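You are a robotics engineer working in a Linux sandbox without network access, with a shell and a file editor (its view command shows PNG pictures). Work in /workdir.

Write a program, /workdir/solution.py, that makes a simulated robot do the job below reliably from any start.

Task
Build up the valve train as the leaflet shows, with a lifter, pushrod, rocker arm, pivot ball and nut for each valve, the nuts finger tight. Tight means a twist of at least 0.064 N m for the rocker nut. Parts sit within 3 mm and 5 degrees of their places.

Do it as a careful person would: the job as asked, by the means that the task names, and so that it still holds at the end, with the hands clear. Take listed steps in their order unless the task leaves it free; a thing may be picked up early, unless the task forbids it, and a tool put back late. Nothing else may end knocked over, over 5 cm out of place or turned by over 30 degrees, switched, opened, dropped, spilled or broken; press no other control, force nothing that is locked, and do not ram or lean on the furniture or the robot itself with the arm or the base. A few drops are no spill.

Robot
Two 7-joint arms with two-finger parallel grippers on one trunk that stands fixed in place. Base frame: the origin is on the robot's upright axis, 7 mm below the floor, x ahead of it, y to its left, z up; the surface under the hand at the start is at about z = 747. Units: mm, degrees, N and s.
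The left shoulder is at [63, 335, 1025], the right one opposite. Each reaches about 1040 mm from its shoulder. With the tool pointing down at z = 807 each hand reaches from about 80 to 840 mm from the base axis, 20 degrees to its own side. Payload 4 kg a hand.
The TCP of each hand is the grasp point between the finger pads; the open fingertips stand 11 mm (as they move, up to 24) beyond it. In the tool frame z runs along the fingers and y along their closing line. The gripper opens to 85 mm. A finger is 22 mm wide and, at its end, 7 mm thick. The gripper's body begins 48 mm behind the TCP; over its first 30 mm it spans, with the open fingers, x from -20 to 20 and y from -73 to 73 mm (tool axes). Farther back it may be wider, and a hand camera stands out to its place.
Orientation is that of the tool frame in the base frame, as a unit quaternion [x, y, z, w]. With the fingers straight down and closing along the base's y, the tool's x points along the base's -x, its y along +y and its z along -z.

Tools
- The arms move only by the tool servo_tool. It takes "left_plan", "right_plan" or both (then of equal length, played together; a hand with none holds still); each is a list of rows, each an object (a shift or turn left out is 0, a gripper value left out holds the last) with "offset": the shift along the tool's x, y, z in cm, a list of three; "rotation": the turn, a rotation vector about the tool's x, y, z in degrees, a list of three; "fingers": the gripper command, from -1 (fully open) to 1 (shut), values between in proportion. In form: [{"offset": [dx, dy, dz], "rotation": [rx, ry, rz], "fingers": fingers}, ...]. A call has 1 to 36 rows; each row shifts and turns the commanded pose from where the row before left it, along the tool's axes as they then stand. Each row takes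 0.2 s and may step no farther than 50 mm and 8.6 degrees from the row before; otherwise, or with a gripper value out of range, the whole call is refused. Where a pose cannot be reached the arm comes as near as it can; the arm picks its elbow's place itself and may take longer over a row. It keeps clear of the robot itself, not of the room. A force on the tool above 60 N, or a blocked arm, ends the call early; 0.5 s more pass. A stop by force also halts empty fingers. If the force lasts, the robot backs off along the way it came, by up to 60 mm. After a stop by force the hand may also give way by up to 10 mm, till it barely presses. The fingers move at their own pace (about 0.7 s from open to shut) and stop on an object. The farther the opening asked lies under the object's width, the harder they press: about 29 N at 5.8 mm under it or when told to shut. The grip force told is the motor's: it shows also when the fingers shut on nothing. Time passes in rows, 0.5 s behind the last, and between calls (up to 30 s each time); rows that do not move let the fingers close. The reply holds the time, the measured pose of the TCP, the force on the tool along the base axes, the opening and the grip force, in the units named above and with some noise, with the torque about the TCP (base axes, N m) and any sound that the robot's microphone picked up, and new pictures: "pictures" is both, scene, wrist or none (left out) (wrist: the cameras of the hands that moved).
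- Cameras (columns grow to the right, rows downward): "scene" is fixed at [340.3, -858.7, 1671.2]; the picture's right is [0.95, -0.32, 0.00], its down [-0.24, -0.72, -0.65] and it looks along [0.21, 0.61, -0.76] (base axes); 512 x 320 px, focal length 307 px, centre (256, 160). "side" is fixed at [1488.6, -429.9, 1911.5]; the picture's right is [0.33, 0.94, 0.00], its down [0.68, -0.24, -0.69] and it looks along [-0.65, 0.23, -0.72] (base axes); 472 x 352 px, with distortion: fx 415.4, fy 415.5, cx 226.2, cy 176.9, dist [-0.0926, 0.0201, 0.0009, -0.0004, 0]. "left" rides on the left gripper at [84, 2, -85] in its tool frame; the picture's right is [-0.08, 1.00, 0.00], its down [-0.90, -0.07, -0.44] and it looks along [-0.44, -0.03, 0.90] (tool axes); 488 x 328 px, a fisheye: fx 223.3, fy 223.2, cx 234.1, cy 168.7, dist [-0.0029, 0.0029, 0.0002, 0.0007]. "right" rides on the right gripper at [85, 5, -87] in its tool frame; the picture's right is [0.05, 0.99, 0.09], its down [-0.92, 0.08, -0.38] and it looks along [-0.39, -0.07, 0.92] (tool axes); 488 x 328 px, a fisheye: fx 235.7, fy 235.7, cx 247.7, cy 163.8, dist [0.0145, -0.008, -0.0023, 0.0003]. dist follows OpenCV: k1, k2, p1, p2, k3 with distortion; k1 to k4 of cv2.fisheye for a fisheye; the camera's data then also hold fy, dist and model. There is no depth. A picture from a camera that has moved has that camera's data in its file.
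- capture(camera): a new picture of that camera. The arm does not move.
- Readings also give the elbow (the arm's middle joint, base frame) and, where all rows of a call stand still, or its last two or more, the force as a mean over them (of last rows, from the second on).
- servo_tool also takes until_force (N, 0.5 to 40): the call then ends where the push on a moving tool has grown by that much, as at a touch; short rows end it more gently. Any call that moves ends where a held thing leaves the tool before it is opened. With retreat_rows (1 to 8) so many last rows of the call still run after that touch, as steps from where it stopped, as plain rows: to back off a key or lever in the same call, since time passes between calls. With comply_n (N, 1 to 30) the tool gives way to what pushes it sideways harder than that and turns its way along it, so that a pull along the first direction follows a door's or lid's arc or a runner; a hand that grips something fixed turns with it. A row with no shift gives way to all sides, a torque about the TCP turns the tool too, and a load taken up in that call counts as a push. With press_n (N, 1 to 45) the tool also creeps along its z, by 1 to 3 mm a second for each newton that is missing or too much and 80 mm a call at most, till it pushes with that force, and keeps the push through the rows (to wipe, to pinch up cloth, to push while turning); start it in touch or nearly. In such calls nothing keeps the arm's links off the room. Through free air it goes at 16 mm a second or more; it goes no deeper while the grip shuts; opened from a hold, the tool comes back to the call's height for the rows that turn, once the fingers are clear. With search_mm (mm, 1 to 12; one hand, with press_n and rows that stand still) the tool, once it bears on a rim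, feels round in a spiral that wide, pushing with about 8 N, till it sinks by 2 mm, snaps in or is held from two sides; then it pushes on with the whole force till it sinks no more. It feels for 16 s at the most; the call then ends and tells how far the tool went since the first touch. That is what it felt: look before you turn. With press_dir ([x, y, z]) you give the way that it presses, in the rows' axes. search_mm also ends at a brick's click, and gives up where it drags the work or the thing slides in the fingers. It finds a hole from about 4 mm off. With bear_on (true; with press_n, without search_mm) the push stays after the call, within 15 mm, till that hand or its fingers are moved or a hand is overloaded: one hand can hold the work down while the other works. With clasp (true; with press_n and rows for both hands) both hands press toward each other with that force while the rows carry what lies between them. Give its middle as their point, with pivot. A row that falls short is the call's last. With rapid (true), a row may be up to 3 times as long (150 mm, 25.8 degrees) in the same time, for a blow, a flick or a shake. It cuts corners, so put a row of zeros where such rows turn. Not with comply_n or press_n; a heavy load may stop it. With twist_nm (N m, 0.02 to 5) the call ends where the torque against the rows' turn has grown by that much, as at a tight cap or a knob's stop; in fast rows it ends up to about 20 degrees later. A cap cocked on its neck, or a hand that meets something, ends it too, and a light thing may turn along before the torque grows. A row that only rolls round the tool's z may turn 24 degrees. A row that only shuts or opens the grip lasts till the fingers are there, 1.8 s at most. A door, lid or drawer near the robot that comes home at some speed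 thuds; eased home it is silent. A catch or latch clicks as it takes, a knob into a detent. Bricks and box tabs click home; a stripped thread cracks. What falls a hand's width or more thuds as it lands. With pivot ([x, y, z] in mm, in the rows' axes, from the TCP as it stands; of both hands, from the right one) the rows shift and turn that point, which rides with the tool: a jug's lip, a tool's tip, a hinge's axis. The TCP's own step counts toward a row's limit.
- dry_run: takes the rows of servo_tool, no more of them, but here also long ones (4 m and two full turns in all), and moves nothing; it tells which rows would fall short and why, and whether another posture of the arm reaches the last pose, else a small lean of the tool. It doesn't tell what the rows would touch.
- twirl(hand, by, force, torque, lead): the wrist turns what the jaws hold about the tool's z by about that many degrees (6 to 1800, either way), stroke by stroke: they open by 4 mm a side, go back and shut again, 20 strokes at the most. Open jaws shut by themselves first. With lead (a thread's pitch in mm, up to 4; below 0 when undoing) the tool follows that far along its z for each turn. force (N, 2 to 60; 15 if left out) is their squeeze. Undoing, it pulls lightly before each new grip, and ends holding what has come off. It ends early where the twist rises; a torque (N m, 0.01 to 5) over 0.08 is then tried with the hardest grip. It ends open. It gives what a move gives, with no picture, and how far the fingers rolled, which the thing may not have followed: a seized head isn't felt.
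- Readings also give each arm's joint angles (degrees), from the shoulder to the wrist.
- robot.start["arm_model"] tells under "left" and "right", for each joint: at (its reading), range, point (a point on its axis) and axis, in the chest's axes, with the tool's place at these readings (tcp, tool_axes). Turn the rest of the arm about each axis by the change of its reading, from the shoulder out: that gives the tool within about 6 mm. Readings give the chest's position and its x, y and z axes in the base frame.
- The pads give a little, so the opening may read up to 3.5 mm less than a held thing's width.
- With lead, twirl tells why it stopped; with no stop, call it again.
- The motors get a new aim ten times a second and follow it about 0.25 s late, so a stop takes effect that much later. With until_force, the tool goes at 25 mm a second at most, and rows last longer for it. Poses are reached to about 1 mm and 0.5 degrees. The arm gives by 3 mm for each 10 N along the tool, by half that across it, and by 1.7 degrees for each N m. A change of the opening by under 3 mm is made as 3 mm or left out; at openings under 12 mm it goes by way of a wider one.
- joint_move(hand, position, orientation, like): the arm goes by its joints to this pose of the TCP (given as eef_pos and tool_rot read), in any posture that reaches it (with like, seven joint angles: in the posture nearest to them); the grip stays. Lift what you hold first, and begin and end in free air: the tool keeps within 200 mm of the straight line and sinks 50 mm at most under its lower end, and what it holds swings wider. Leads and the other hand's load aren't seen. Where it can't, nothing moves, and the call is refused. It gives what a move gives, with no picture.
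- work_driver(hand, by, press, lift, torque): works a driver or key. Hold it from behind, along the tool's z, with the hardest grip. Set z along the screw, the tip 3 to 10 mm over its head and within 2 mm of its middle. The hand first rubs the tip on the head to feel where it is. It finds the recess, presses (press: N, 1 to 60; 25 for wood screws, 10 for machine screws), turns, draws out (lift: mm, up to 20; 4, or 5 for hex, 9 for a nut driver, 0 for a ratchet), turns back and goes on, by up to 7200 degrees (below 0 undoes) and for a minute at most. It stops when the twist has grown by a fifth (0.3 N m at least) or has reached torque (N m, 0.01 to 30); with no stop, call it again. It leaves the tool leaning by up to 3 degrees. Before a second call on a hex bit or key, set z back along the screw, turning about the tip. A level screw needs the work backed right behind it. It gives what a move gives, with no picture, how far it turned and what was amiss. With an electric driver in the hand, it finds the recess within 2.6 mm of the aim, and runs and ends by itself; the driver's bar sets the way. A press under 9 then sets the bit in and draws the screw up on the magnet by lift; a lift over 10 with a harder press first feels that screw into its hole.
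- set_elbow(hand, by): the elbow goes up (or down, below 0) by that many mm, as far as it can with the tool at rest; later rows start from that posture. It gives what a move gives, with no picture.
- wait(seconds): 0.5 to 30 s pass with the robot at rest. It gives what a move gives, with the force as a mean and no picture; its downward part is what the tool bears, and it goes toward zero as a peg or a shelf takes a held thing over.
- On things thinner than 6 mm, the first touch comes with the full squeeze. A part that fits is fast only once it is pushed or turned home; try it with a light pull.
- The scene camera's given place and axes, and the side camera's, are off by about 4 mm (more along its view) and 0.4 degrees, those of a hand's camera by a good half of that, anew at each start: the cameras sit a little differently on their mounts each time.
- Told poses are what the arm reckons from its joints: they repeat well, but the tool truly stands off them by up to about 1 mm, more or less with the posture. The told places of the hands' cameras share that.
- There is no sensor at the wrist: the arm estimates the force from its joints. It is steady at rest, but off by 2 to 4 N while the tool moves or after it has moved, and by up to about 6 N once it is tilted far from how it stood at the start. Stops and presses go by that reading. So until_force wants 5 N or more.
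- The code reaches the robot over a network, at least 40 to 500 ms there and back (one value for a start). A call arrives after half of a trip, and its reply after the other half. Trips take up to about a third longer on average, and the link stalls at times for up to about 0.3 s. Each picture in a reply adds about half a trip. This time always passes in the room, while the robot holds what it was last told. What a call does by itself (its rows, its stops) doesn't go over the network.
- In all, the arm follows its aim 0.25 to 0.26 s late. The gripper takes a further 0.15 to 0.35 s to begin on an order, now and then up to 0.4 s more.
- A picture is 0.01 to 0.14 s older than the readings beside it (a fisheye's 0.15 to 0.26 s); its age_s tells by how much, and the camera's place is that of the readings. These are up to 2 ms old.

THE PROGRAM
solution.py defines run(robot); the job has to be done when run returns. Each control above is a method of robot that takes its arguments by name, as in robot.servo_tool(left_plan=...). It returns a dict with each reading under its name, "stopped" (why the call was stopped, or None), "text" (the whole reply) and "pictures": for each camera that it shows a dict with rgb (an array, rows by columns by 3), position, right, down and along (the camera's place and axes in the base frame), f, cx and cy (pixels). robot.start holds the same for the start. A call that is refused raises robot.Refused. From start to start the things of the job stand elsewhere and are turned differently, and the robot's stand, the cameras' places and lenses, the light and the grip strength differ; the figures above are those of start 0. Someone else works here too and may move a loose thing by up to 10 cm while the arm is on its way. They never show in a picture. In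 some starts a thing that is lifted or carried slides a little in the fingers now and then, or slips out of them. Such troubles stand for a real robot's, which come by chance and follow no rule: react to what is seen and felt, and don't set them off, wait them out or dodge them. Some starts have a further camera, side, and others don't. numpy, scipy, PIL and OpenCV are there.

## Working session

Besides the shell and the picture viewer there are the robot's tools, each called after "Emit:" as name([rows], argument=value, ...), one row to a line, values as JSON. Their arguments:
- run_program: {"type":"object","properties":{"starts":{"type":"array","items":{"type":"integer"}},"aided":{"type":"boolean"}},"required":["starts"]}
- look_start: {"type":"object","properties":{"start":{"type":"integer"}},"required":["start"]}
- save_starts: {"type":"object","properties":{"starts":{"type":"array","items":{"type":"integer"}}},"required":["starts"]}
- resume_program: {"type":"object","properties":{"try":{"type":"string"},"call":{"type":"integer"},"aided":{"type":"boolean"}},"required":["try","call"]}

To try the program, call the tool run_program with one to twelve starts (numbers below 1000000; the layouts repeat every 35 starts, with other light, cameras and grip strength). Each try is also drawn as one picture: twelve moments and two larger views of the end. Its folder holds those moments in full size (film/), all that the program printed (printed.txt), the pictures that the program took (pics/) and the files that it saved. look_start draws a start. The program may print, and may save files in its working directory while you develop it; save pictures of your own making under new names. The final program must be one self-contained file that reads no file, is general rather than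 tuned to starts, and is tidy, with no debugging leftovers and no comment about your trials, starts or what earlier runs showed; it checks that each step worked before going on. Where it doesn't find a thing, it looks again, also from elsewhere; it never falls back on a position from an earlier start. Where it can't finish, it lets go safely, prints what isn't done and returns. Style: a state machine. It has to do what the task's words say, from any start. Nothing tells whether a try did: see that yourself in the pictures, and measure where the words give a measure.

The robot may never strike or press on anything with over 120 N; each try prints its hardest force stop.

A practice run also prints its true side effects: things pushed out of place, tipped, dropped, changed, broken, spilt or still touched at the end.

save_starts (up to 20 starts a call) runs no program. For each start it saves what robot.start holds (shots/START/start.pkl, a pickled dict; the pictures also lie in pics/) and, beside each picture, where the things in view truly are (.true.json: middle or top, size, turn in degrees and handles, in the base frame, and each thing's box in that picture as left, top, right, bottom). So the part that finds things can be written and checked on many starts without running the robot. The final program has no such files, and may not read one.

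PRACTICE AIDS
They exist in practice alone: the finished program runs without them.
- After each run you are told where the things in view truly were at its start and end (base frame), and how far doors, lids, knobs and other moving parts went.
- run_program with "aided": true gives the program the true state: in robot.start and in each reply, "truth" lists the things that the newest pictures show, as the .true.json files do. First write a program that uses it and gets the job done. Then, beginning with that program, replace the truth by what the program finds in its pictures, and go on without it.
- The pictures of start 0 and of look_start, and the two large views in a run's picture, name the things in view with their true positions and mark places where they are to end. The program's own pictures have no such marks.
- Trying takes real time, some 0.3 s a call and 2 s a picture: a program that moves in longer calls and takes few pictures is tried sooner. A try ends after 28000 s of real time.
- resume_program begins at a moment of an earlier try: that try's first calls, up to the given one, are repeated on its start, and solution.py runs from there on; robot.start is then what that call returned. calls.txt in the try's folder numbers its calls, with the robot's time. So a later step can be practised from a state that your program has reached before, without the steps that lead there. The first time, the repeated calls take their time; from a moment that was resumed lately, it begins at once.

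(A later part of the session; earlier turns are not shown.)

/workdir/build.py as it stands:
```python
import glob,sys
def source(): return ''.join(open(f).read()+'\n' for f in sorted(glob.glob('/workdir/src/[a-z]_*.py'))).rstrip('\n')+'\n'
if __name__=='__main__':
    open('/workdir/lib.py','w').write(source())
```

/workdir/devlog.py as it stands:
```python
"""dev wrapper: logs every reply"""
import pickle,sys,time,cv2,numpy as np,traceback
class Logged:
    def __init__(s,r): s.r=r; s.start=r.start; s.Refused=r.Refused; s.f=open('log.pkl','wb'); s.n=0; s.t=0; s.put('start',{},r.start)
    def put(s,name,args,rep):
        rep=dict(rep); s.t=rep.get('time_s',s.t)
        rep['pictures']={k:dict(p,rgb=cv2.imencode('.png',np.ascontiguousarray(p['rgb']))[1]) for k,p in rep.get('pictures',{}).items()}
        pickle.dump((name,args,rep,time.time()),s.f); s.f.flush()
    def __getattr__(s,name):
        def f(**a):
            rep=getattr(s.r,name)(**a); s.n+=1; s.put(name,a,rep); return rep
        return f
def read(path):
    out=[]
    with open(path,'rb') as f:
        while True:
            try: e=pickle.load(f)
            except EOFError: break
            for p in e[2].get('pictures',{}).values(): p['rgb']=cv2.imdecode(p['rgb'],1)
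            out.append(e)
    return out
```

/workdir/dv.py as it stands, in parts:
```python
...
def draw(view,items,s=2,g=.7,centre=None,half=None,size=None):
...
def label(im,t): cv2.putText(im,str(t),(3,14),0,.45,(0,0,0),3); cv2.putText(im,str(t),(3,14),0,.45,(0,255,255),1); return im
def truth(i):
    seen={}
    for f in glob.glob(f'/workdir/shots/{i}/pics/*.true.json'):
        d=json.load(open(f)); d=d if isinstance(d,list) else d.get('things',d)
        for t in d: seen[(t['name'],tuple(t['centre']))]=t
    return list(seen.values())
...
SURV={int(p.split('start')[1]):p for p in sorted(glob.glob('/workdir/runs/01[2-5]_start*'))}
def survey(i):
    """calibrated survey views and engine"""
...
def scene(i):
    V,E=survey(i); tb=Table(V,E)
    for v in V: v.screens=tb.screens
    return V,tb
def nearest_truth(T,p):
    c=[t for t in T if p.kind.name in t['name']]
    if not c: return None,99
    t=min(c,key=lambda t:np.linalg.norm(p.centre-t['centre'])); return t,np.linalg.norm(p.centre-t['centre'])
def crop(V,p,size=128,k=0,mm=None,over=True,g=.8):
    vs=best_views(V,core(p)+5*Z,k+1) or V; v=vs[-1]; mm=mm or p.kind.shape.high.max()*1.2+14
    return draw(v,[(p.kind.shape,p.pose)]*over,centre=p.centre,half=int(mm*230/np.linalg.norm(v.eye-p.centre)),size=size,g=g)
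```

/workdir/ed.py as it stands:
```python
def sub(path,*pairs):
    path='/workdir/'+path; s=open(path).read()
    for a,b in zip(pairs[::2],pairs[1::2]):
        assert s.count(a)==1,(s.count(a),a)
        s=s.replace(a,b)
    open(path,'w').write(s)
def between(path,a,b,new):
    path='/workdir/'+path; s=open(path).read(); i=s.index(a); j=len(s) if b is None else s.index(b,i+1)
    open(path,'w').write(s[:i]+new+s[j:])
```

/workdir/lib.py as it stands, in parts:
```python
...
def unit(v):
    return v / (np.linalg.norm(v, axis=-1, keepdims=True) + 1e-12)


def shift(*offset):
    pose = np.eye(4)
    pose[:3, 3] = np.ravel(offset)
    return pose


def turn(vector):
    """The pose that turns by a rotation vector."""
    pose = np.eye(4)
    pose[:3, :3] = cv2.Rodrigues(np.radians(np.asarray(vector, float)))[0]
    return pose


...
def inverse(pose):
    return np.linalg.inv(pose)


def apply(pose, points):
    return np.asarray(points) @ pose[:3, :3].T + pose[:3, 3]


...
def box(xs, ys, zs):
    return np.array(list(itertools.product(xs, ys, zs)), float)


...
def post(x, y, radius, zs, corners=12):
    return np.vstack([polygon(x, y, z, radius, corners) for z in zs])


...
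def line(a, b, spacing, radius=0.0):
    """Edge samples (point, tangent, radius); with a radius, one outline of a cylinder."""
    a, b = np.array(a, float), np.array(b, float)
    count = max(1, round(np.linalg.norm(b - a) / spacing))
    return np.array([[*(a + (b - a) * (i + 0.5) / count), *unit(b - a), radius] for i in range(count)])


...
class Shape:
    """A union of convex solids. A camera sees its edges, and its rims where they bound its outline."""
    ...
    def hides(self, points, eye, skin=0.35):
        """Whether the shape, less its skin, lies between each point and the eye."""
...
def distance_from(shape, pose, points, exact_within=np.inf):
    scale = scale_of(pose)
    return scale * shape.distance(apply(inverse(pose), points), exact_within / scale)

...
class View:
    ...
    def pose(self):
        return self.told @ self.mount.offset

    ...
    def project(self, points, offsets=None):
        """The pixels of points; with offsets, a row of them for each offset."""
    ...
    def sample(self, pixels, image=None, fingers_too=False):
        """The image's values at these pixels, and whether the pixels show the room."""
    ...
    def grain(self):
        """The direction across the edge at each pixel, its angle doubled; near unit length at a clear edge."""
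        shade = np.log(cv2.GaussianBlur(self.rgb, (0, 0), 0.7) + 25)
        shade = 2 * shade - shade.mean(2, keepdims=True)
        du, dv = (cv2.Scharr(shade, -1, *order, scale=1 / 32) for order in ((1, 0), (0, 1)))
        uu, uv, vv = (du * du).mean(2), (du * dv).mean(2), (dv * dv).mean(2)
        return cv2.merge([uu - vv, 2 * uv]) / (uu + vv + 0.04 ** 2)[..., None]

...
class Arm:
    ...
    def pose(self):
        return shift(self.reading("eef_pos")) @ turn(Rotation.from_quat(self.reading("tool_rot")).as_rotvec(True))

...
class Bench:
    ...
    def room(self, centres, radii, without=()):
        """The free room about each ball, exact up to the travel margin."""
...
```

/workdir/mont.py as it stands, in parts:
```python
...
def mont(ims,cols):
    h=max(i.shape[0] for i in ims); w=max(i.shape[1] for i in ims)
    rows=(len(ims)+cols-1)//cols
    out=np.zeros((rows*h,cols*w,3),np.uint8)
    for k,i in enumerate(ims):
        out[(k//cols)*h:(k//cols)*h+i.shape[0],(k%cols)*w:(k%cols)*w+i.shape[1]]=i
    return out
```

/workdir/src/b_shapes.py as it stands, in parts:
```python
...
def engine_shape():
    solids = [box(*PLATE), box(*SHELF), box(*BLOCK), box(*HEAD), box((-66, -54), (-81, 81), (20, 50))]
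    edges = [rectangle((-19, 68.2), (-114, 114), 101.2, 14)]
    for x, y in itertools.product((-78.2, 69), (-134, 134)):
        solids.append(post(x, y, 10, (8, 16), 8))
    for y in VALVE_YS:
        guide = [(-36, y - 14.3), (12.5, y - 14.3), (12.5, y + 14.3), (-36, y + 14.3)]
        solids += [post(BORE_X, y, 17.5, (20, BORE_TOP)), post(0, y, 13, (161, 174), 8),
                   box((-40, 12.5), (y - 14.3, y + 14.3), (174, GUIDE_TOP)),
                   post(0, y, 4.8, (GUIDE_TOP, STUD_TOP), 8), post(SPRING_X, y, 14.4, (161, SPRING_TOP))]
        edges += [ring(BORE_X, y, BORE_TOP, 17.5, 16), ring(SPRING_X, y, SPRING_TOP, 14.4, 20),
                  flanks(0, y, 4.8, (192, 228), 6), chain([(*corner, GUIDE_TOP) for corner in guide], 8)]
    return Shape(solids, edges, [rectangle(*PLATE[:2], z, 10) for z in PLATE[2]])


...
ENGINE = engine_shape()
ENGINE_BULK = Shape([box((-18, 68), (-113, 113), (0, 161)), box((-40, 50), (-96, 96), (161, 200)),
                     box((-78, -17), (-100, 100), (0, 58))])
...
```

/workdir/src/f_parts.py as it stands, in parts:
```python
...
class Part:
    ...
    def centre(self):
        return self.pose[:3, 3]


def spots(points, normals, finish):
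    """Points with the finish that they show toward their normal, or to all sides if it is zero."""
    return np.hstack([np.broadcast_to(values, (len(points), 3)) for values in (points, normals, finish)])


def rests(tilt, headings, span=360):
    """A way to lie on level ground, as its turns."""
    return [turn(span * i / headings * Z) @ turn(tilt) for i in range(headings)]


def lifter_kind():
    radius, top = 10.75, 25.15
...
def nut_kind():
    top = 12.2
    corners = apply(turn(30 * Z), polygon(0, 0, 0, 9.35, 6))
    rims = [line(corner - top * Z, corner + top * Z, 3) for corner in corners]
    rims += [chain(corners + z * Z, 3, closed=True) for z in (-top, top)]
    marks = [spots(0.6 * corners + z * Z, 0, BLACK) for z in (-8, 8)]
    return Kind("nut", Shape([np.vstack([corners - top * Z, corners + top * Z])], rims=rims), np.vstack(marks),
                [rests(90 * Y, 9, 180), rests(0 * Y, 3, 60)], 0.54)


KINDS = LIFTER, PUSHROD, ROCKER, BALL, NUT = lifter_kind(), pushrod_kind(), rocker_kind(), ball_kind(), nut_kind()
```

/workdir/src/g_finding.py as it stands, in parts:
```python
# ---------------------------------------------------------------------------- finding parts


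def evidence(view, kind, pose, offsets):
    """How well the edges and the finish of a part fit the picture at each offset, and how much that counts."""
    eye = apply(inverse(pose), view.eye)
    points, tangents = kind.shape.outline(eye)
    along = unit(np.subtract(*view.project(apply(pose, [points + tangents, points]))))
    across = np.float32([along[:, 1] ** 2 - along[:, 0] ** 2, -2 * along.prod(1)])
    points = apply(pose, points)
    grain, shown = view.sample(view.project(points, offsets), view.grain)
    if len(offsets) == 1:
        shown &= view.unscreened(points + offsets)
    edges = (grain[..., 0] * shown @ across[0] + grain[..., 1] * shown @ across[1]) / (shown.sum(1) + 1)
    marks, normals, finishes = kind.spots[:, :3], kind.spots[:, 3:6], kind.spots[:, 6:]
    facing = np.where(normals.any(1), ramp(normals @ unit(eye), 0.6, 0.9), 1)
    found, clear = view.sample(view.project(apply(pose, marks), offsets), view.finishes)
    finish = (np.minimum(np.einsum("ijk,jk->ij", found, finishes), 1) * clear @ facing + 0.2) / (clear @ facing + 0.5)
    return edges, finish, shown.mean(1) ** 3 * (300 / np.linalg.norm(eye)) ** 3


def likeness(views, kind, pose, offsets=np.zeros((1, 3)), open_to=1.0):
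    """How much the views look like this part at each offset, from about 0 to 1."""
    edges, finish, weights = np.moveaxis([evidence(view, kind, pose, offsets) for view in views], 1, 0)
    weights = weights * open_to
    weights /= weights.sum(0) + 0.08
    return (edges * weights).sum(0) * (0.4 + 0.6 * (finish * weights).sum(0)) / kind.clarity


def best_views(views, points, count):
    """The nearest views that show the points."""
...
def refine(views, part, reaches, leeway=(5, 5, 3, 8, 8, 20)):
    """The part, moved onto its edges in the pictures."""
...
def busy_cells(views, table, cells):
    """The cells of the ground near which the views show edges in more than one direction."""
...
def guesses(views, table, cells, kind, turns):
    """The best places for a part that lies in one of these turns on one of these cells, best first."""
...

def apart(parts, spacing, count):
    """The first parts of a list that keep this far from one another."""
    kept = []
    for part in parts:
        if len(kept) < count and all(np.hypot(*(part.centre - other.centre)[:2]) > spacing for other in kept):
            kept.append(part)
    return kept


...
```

View /workdir/v/a.png

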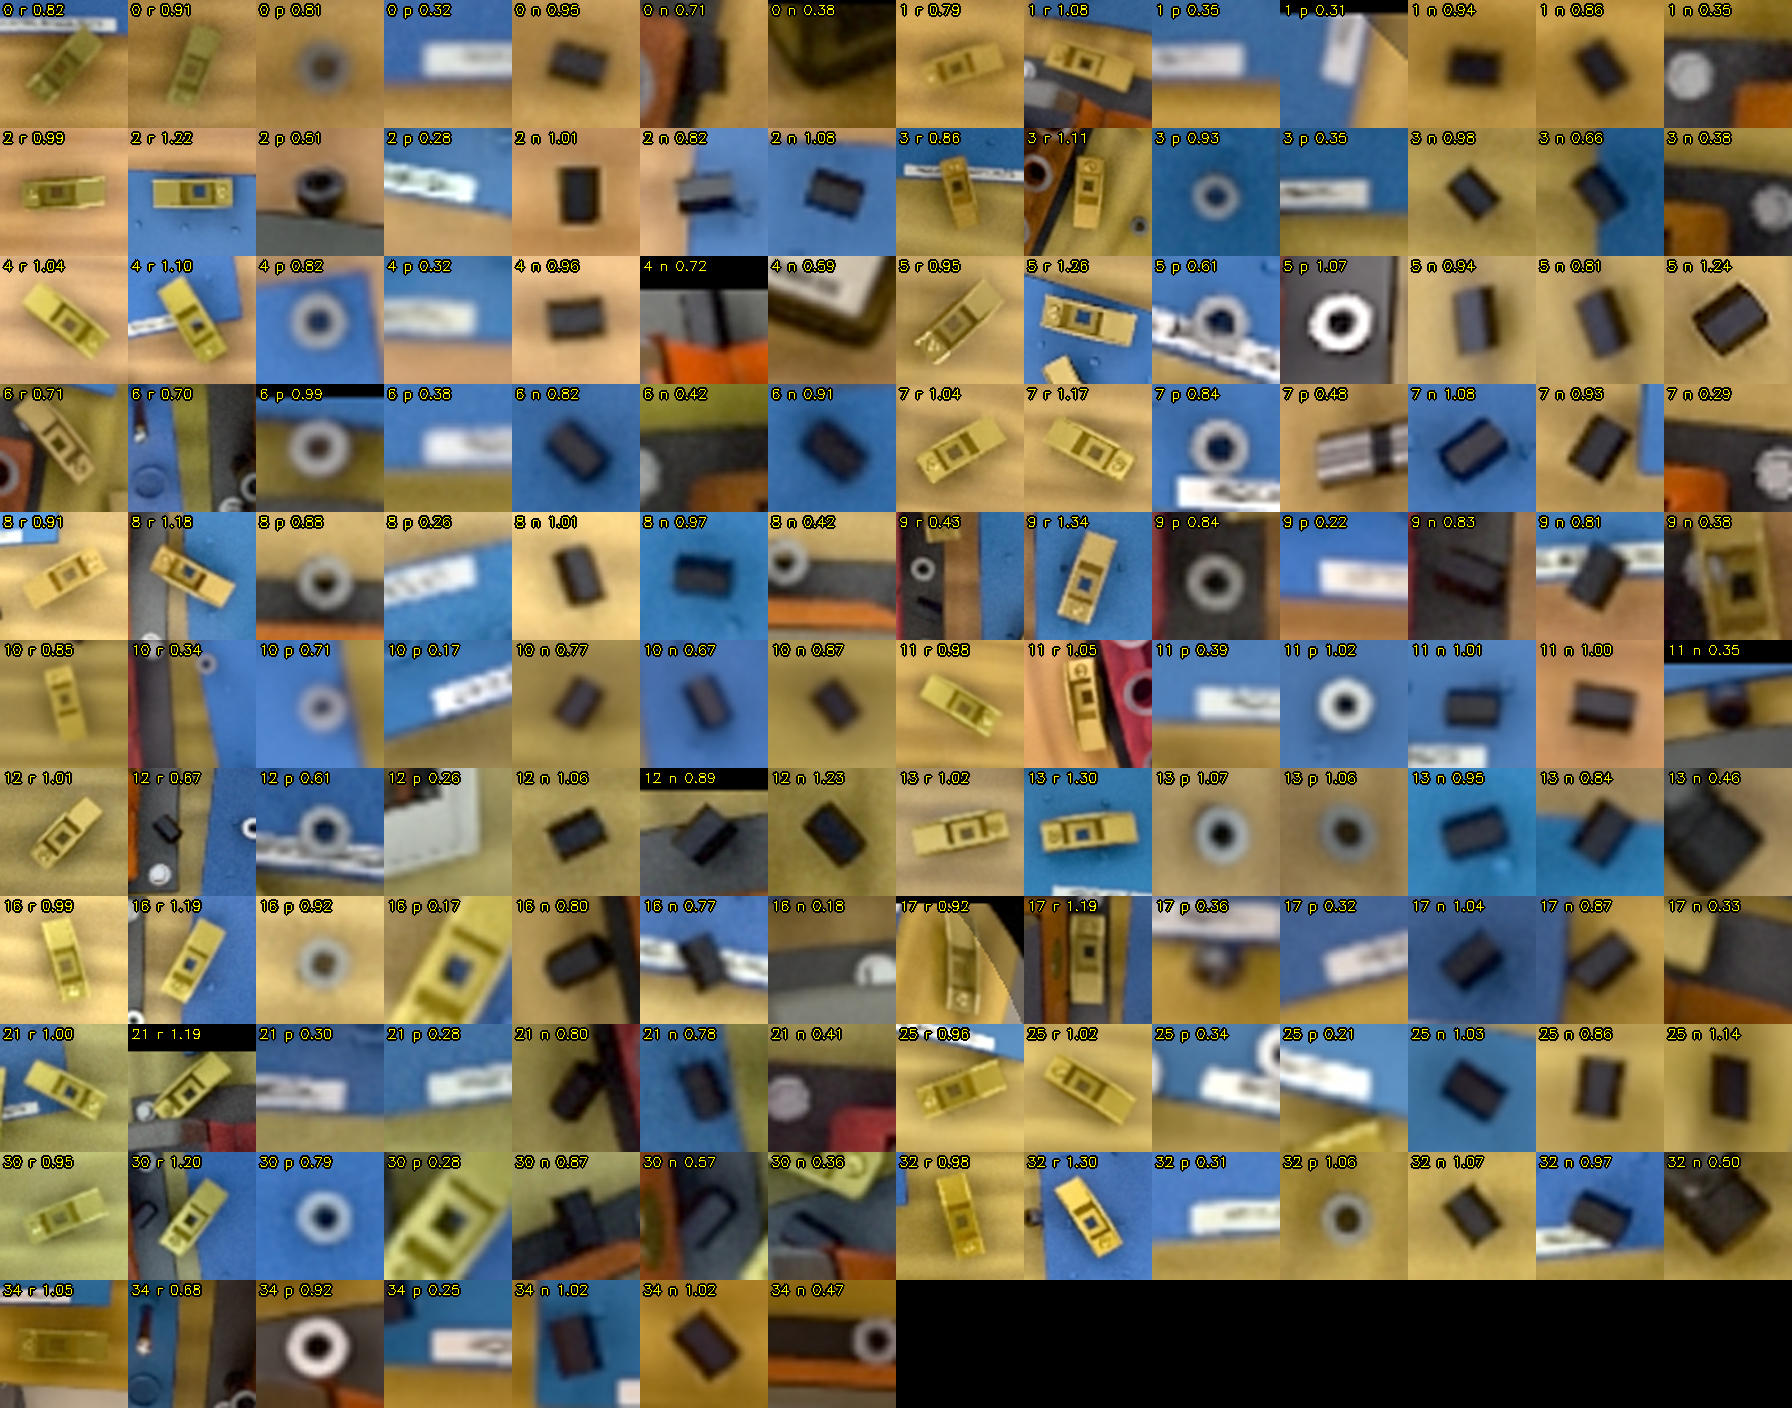

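```bash
cd /workdir && python - <<'E'
from ed import *
sub('src/b_shapes.py','''box((-66, -54), (-81, 81), (20, 50))]
''','''box((-66, -54), (-81, 81), (20, 50)),
              apply(shift(-38, 0, 17) @ turn(90 * X), post(0, 0, 6, (-140, 140), 8))]
''')
E
cat > t14.py <<'E'
from dv import *
ims=[]
S=Shape([box((0,1),(0,1),(0,1))],[line((-38,112*s,17),(-38,140*s,17),4,r) for r in(6,-6) for s in(1,-1)]+[line((-44,140*s,17),(-32,140*s,17),2) for s in (1,-1)])
for i in (4,5,8):
    V,E=survey(i)
    for s in(1,-1):
        p=apply(E,(-38,128*s,17)); vs=[v for v in V if v.sample(v.project(p)[None,None])[1].all() and not ENGINE_BULK.hides(apply(inverse(E),p[None]),apply(inverse(E),v.eye))[0]]
        for v in (vs*2)[:8]: ims.append(label(draw(v,[(S,E)],centre=p,half=30,size=240,g=.6),i))
cv2.imwrite('v/a.png',mont(ims,8))
E
python t14.py
```

```text
(no output)
```

View /workdir/v/a.png

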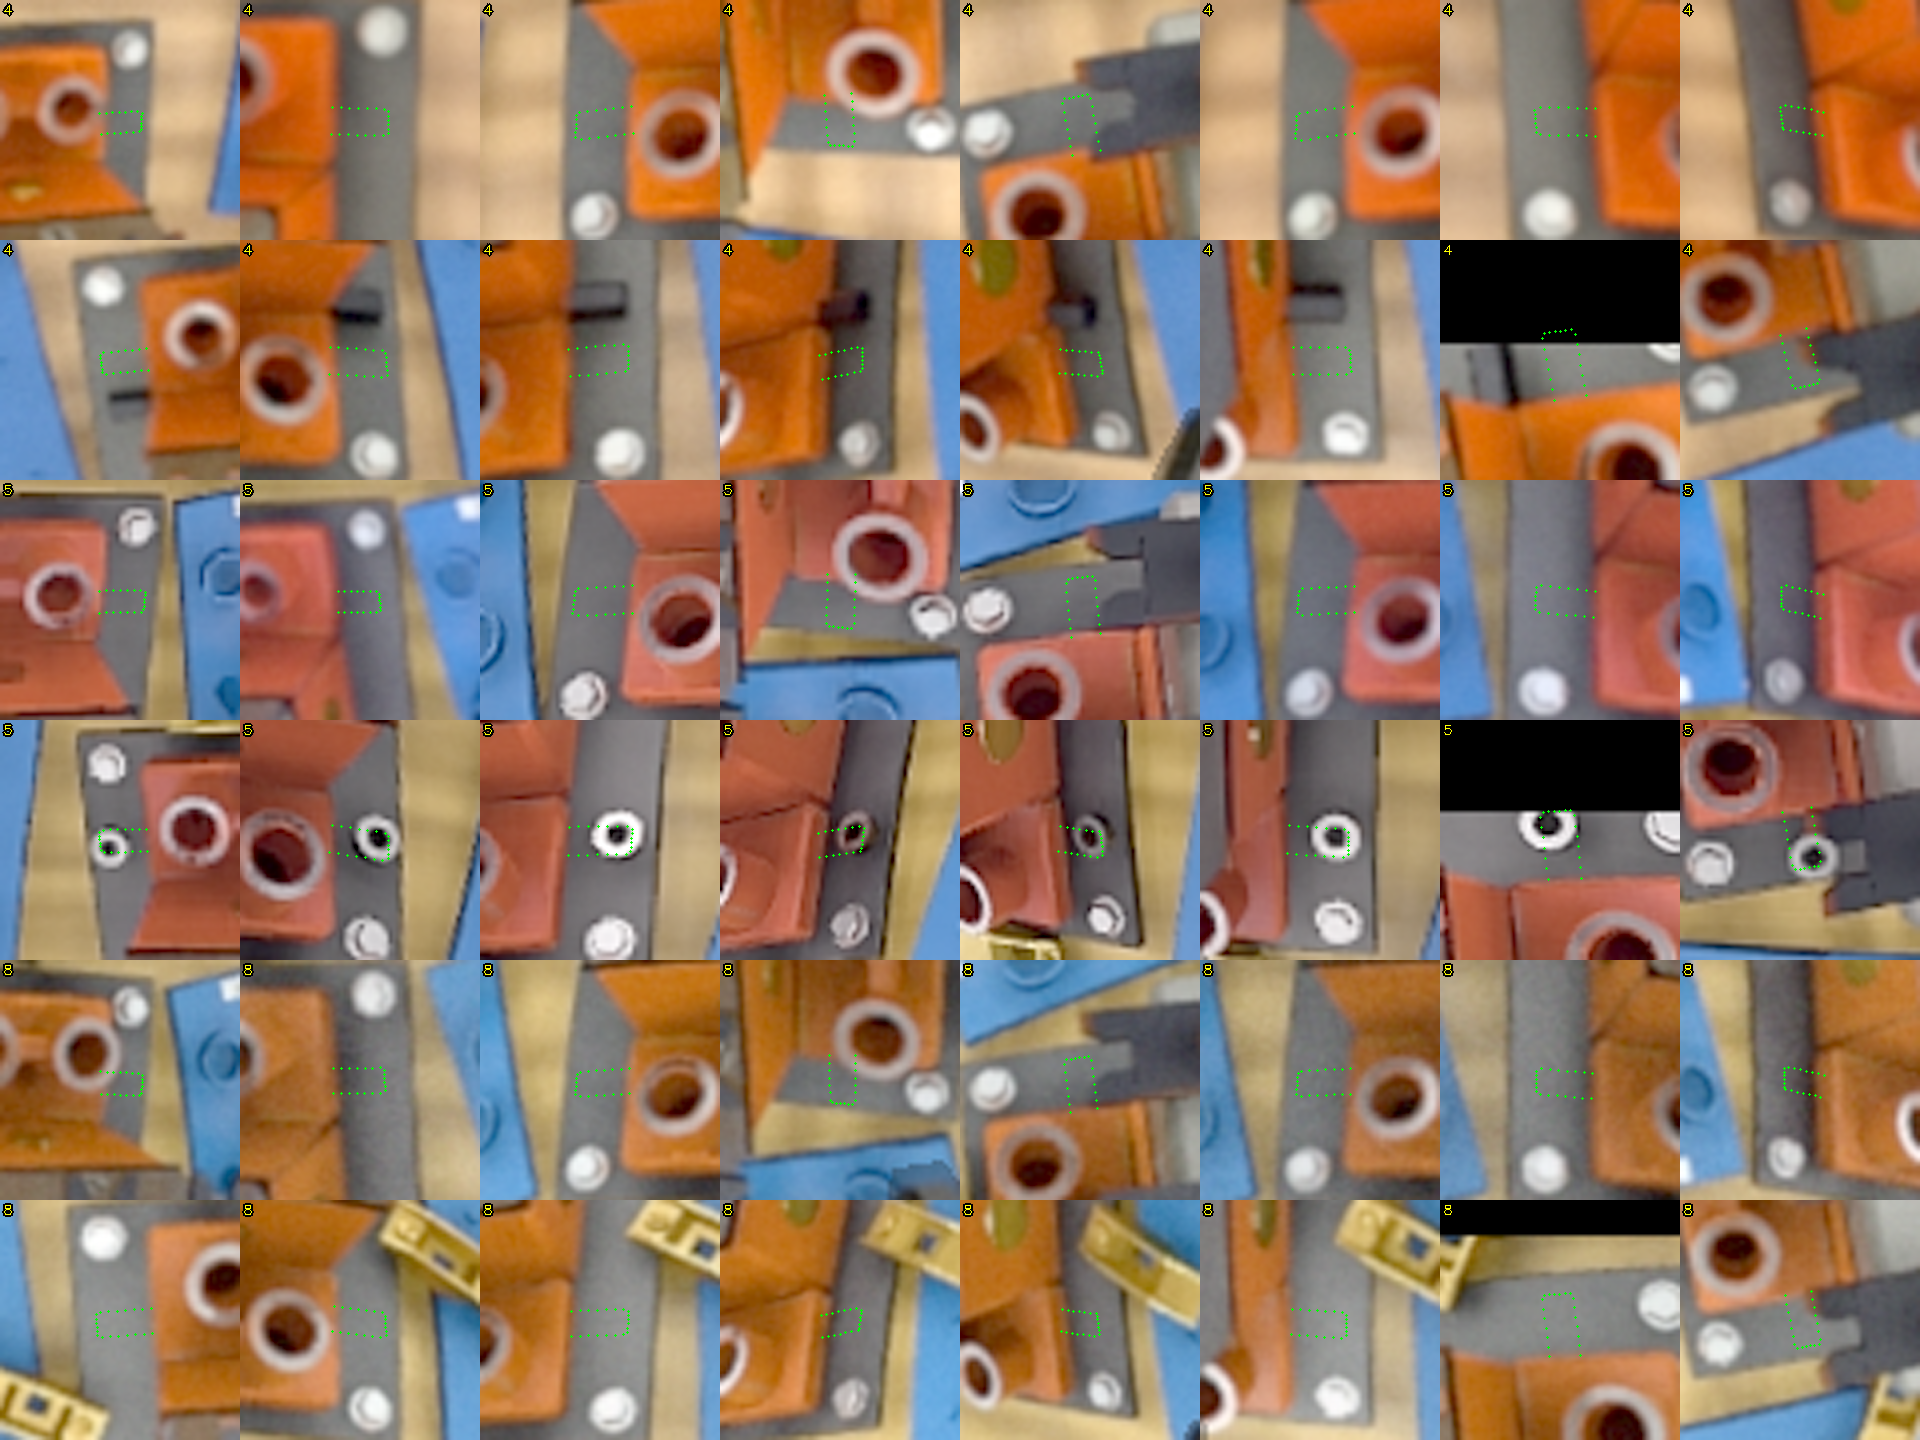

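```bash
cd /workdir && python - <<'E'
from ed import *
sub('src/b_shapes.py','''box((-66, -54), (-81, 81), (20, 50)),
              apply(shift(-38, 0, 17) @ turn(90 * X), post(0, 0, 6, (-140, 140), 8))]
''','''box((-66, -54), (-81, 81), (20, 50))]
''')
sub('src/f_parts.py','''    rims = [line(corner - top * Z, corner + top * Z, 3) for corner in corners]
    rims += [chain''','''    edges = [line(corner - top * Z, corner + top * Z, 5) for corner in corners]
    rims = [chain''','rims=rims), np.vstack(marks),\n                [rests(90','edges, rims), np.vstack(marks),\n                [rests(90',
'''        return self.pose[:3, 3]
''','''        return self.pose[:3, 3]

    @property
    def core(self):
        """Points well inside the part."""
        spans = [np.linspace(-0.6, 0.6, 7 if size > 20 else 3) * size for size in self.kind.shape.high]
        return apply(self.pose, box(*spans))

    def overlaps(self, other):
        if np.linalg.norm(self.centre - other.centre) > self.kind.shape.high.max() + other.kind.shape.high.max():
            return False
        return any(np.all(np.abs(apply(inverse(a.pose), b.core)) < a.kind.shape.high - 1, axis=1).any()
                   for a, b in ((self, other), (other, self)))
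''')
sub('src/g_finding.py','''    edges = (grain[..., 0] * shown @ across[0] + grain[..., 1] * shown @ across[1]) / (shown.sum(1) + 1)
''','''    fit = (grain[..., 0] * across[0] + grain[..., 1] * across[1]) * shown
    lengthwise = 0.5 + 0.45 * unit(across.sum(1)) @ across
    edges = [fit @ share / (shown @ share + 0.5) for share in (lengthwise, 1 - lengthwise)]
    edges = 0.65 * np.minimum(*edges) + 0.35 * np.maximum(*edges)
''','0.4 + 0.6 * (finish','0.3 + 0.7 * (finish')
between('src/g_finding.py','def apart',None,'''def firm_up(views, guess):
    """The best fit of a part near a guess."""
    views = best_views(views, guess.core + 5 * Z, 6)
    if not views:
        return Part(guess.kind, guess.pose)
    offsets = box((-2.4, -1.2, 0, 1.2, 2.4), (-2.4, -1.2, 0, 1.2, 2.4), (-4, 0, 4))
    scores = likeness(views, guess.kind, guess.pose, offsets) - 0.01 * np.abs(offsets[:, 2])
    return refine(views, Part(guess.kind, shift(offsets[scores.argmax()]) @ guess.pose), (2, 1.5, 1.5))


def sift(parts):
    """The best of these parts that do not take up one another's room."""
    kept = []
    for part in sorted(parts, key=lambda part: -part.score):
        if not any(part.overlaps(other) for other in kept):
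            kept.append(part)
    return kept


def find_kind(views, table, cells, kind, turns, count, known):
    """Parts of one kind; each place gets a few tries before the next is looked at."""
    found, tries = [], {}
    for guess in guesses(views, table, cells, kind, turns):
        place = next((other for other in tries if guess.overlaps(other)), guess)
        if tries.get(place, 0) >= 3 or any(guess.overlaps(other) for other in known if other.score > 0.85):
            continue
        if distance_from(ENGINE, table.engine, guess.core + 2 * Z, 1).min() < -3.5:
            continue
        if place is guess and len(tries) >= count:
            break
        tries[place] = tries.get(place, 0) + 1
        found.append(firm_up(views, guess))
    return [part for part in found if distance_from(ENGINE, table.engine, part.core + 2 * Z, 1).min() > -2]


def find_parts(views, table, cells, wanted):
    """The parts on these cells, best first; parts that lie unusually are sought while some are missing."""
    found = []
    cells = busy_cells(views, table, cells)
    for way in range(max(len(kind.rests) for kind in wanted)):
        for kind, count in wanted.items():
            lacking = count - sum(part.kind is kind and part.score > SURE for part in found)
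            if lacking > 0 and way < len(kind.rests):
                found = sift(found + find_kind(views, table, cells, kind, kind.rests[way], lacking + 3, found))
                for part in found:
                    if part.score > 0.85:
                        cells = cells[distance_from(part.kind.shape, part.pose, cells + 6 * Z, 5) > 3]
    return [part for part in found if part.score > DOUBTFUL]
''')
sub('src/g_finding.py','''finding parts

''','''finding parts

SURE, DOUBTFUL = 0.7, 0.33

''')
sub('dv.py','core(p)+5*Z','p.core+5*Z')
E
cat > t13.py <<'E'
from dv import *
from multiprocessing import Pool
def one(i):
    cv2.setNumThreads(1); t=time.time()
    V,tb=scene(i); T=truth(i); P=find_parts(V,tb,tb.cells(3.5),dict.fromkeys(KINDS,4)); txt='%2d '%i; ims=[]
    pickle.dump([(KINDS.index(p.kind),p.pose,p.score) for p in P],open(f'cache/p{i}.pkl','wb'))
    for k in KINDS:
        Q=[p for p in P if p.kind is k][:6]
        txt+=k.name[:3]+' '+' '.join('%.2f%s'%(p.score,'*' if d<6 else ' ') for p in Q[2:] for _,d in[nearest_truth(T,p)]).ljust(24)
        ims+=[label(crop(V,p,size=160,over=j<4),'%d %s%d %.2f'%(i,k.name[:2],j,p.score)) for j,p in enumerate(Q[:5]) if p.score<.75 or j==4]
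    return txt+'%ds'%(time.time()-t),ims
R=Pool(2).map(one,list(map(int,sys.argv[1:])) or sorted(SURV)); print('\n'.join(r[0] for r in R))
cv2.imwrite('v/a.png',mont(sum((r[1] for r in R),[]),12))
E
OMP_NUM_THREADS=1 python t13.py
```

```text
 0 lif 0.93* 0.85*             pus 0.84* 0.83* 0.38        roc 0.81* 0.77*             piv 0.89* 0.80* 0.34  0.34  nut 0.84  0.63              11s
 1 lif 0.98* 0.96*             pus 0.93* 0.88* 0.50        roc 0.77* 0.75*             piv 0.82* 0.66* 0.35        nut 0.79  0.76              16s
 2 lif 1.09* 0.91*             pus 0.89* 0.88*             roc 0.99* 0.92*             piv 0.76* 0.58*             nut 0.91  0.79  0.41        15s
 3 lif 0.90* 0.80* 0.35        pus 0.69* 0.65*             roc 0.87* 0.78*             piv 0.95* 0.90*             nut 0.89  0.55              18s
 4 lif 1.12* 0.77*             pus 0.69* 0.67* 0.50  0.34  roc 0.95* 0.89*             piv 0.89* 0.77*             nut 0.82  0.68              15s
 5 lif 1.15* 1.04*             pus 0.81* 0.76*             roc 1.14* 0.88* 0.35        piv 0.69* 0.59* 0.46  0.36  nut 0.86  0.74              13s
 6 lif 1.03* 0.89*             pus 0.77* 0.75*             roc 0.85* 0.82* 0.40        piv 0.98* 0.98*             nut 0.70  0.37  0.37        11s
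 7 lif 0.93* 0.73*             pus 0.85* 0.84* 0.50        roc 1.00* 0.82*             piv 0.98* 0.81* 0.34        nut 1.02  0.86              14s
 8 lif 1.15* 1.14*             pus 0.86* 0.83* 0.39  0.35  roc 0.93* 0.87*             piv 0.86* 0.85              nut 0.89  0.87              9s
 9 lif 1.06* 1.06*             pus 0.86* 0.85*             roc 0.94* 0.86* 0.57  0.40  piv 0.97* 0.90*             nut 0.80  0.77  0.41  0.34  14s
10 lif 1.08* 0.96*             pus 0.78* 0.75* 0.38        roc 0.83* 0.74* 0.39        piv 0.73                    nut 0.64* 0.54              13s
11 lif 1.00* 0.99*             pus 0.87* 0.77* 0.40  0.33  roc 0.92* 0.88* 0.34        piv 0.58* 0.34              nut 0.88  0.87              12s
12 lif 1.09* 0.77*             pus 0.87* 0.83* 0.48  0.42  roc 0.98* 0.96* 0.43        piv 0.82* 0.58*             nut 0.94  0.83              12s
13 lif 0.99* 0.85*             pus 0.86* 0.68* 0.35        roc 0.99* 0.92*             piv 0.84* 0.40              nut 0.83  0.74              15s
16 lif 1.08* 1.07*             pus 0.80* 0.47              roc 0.98* 0.90*             piv 0.97* 0.89*             nut 0.76  0.67              14s
17 lif 0.78* 0.77*             pus 0.86* 0.41  0.38  0.37  roc 0.89* 0.87*             piv 1.00* 0.35* 0.35        nut 0.95  0.80  0.56        18s
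21 lif 1.04* 0.87*             pus 0.68* 0.66* 0.40  0.40  roc 0.94* 0.93*             piv 0.75* 0.34              nut 0.75  0.64              18s
25 lif 1.08* 0.89* 0.34        pus 0.62* 0.58* 0.46        roc 0.90* 0.89* 0.39        piv 0.77* 0.35              nut 0.92  0.75              15s
30 lif 0.93* 0.91*             pus 0.86* 0.78*             roc 0.89* 0.88*             piv 0.94* 0.73*             nut 0.73  0.59  0.57  0.35  9s
32 lif 1.08* 0.93*             pus 0.53  0.50  0.45  0.36  roc 1.01* 0.87* 0.43        piv 0.87* 0.39              nut 0.94  0.81              16s
34 lif 1.02* 0.82*             pus 0.66* 0.50* 0.47  0.42  roc 0.97* 0.94* 0.35        piv 0.95* 0.89              nut 0.90  0.89              13s
```

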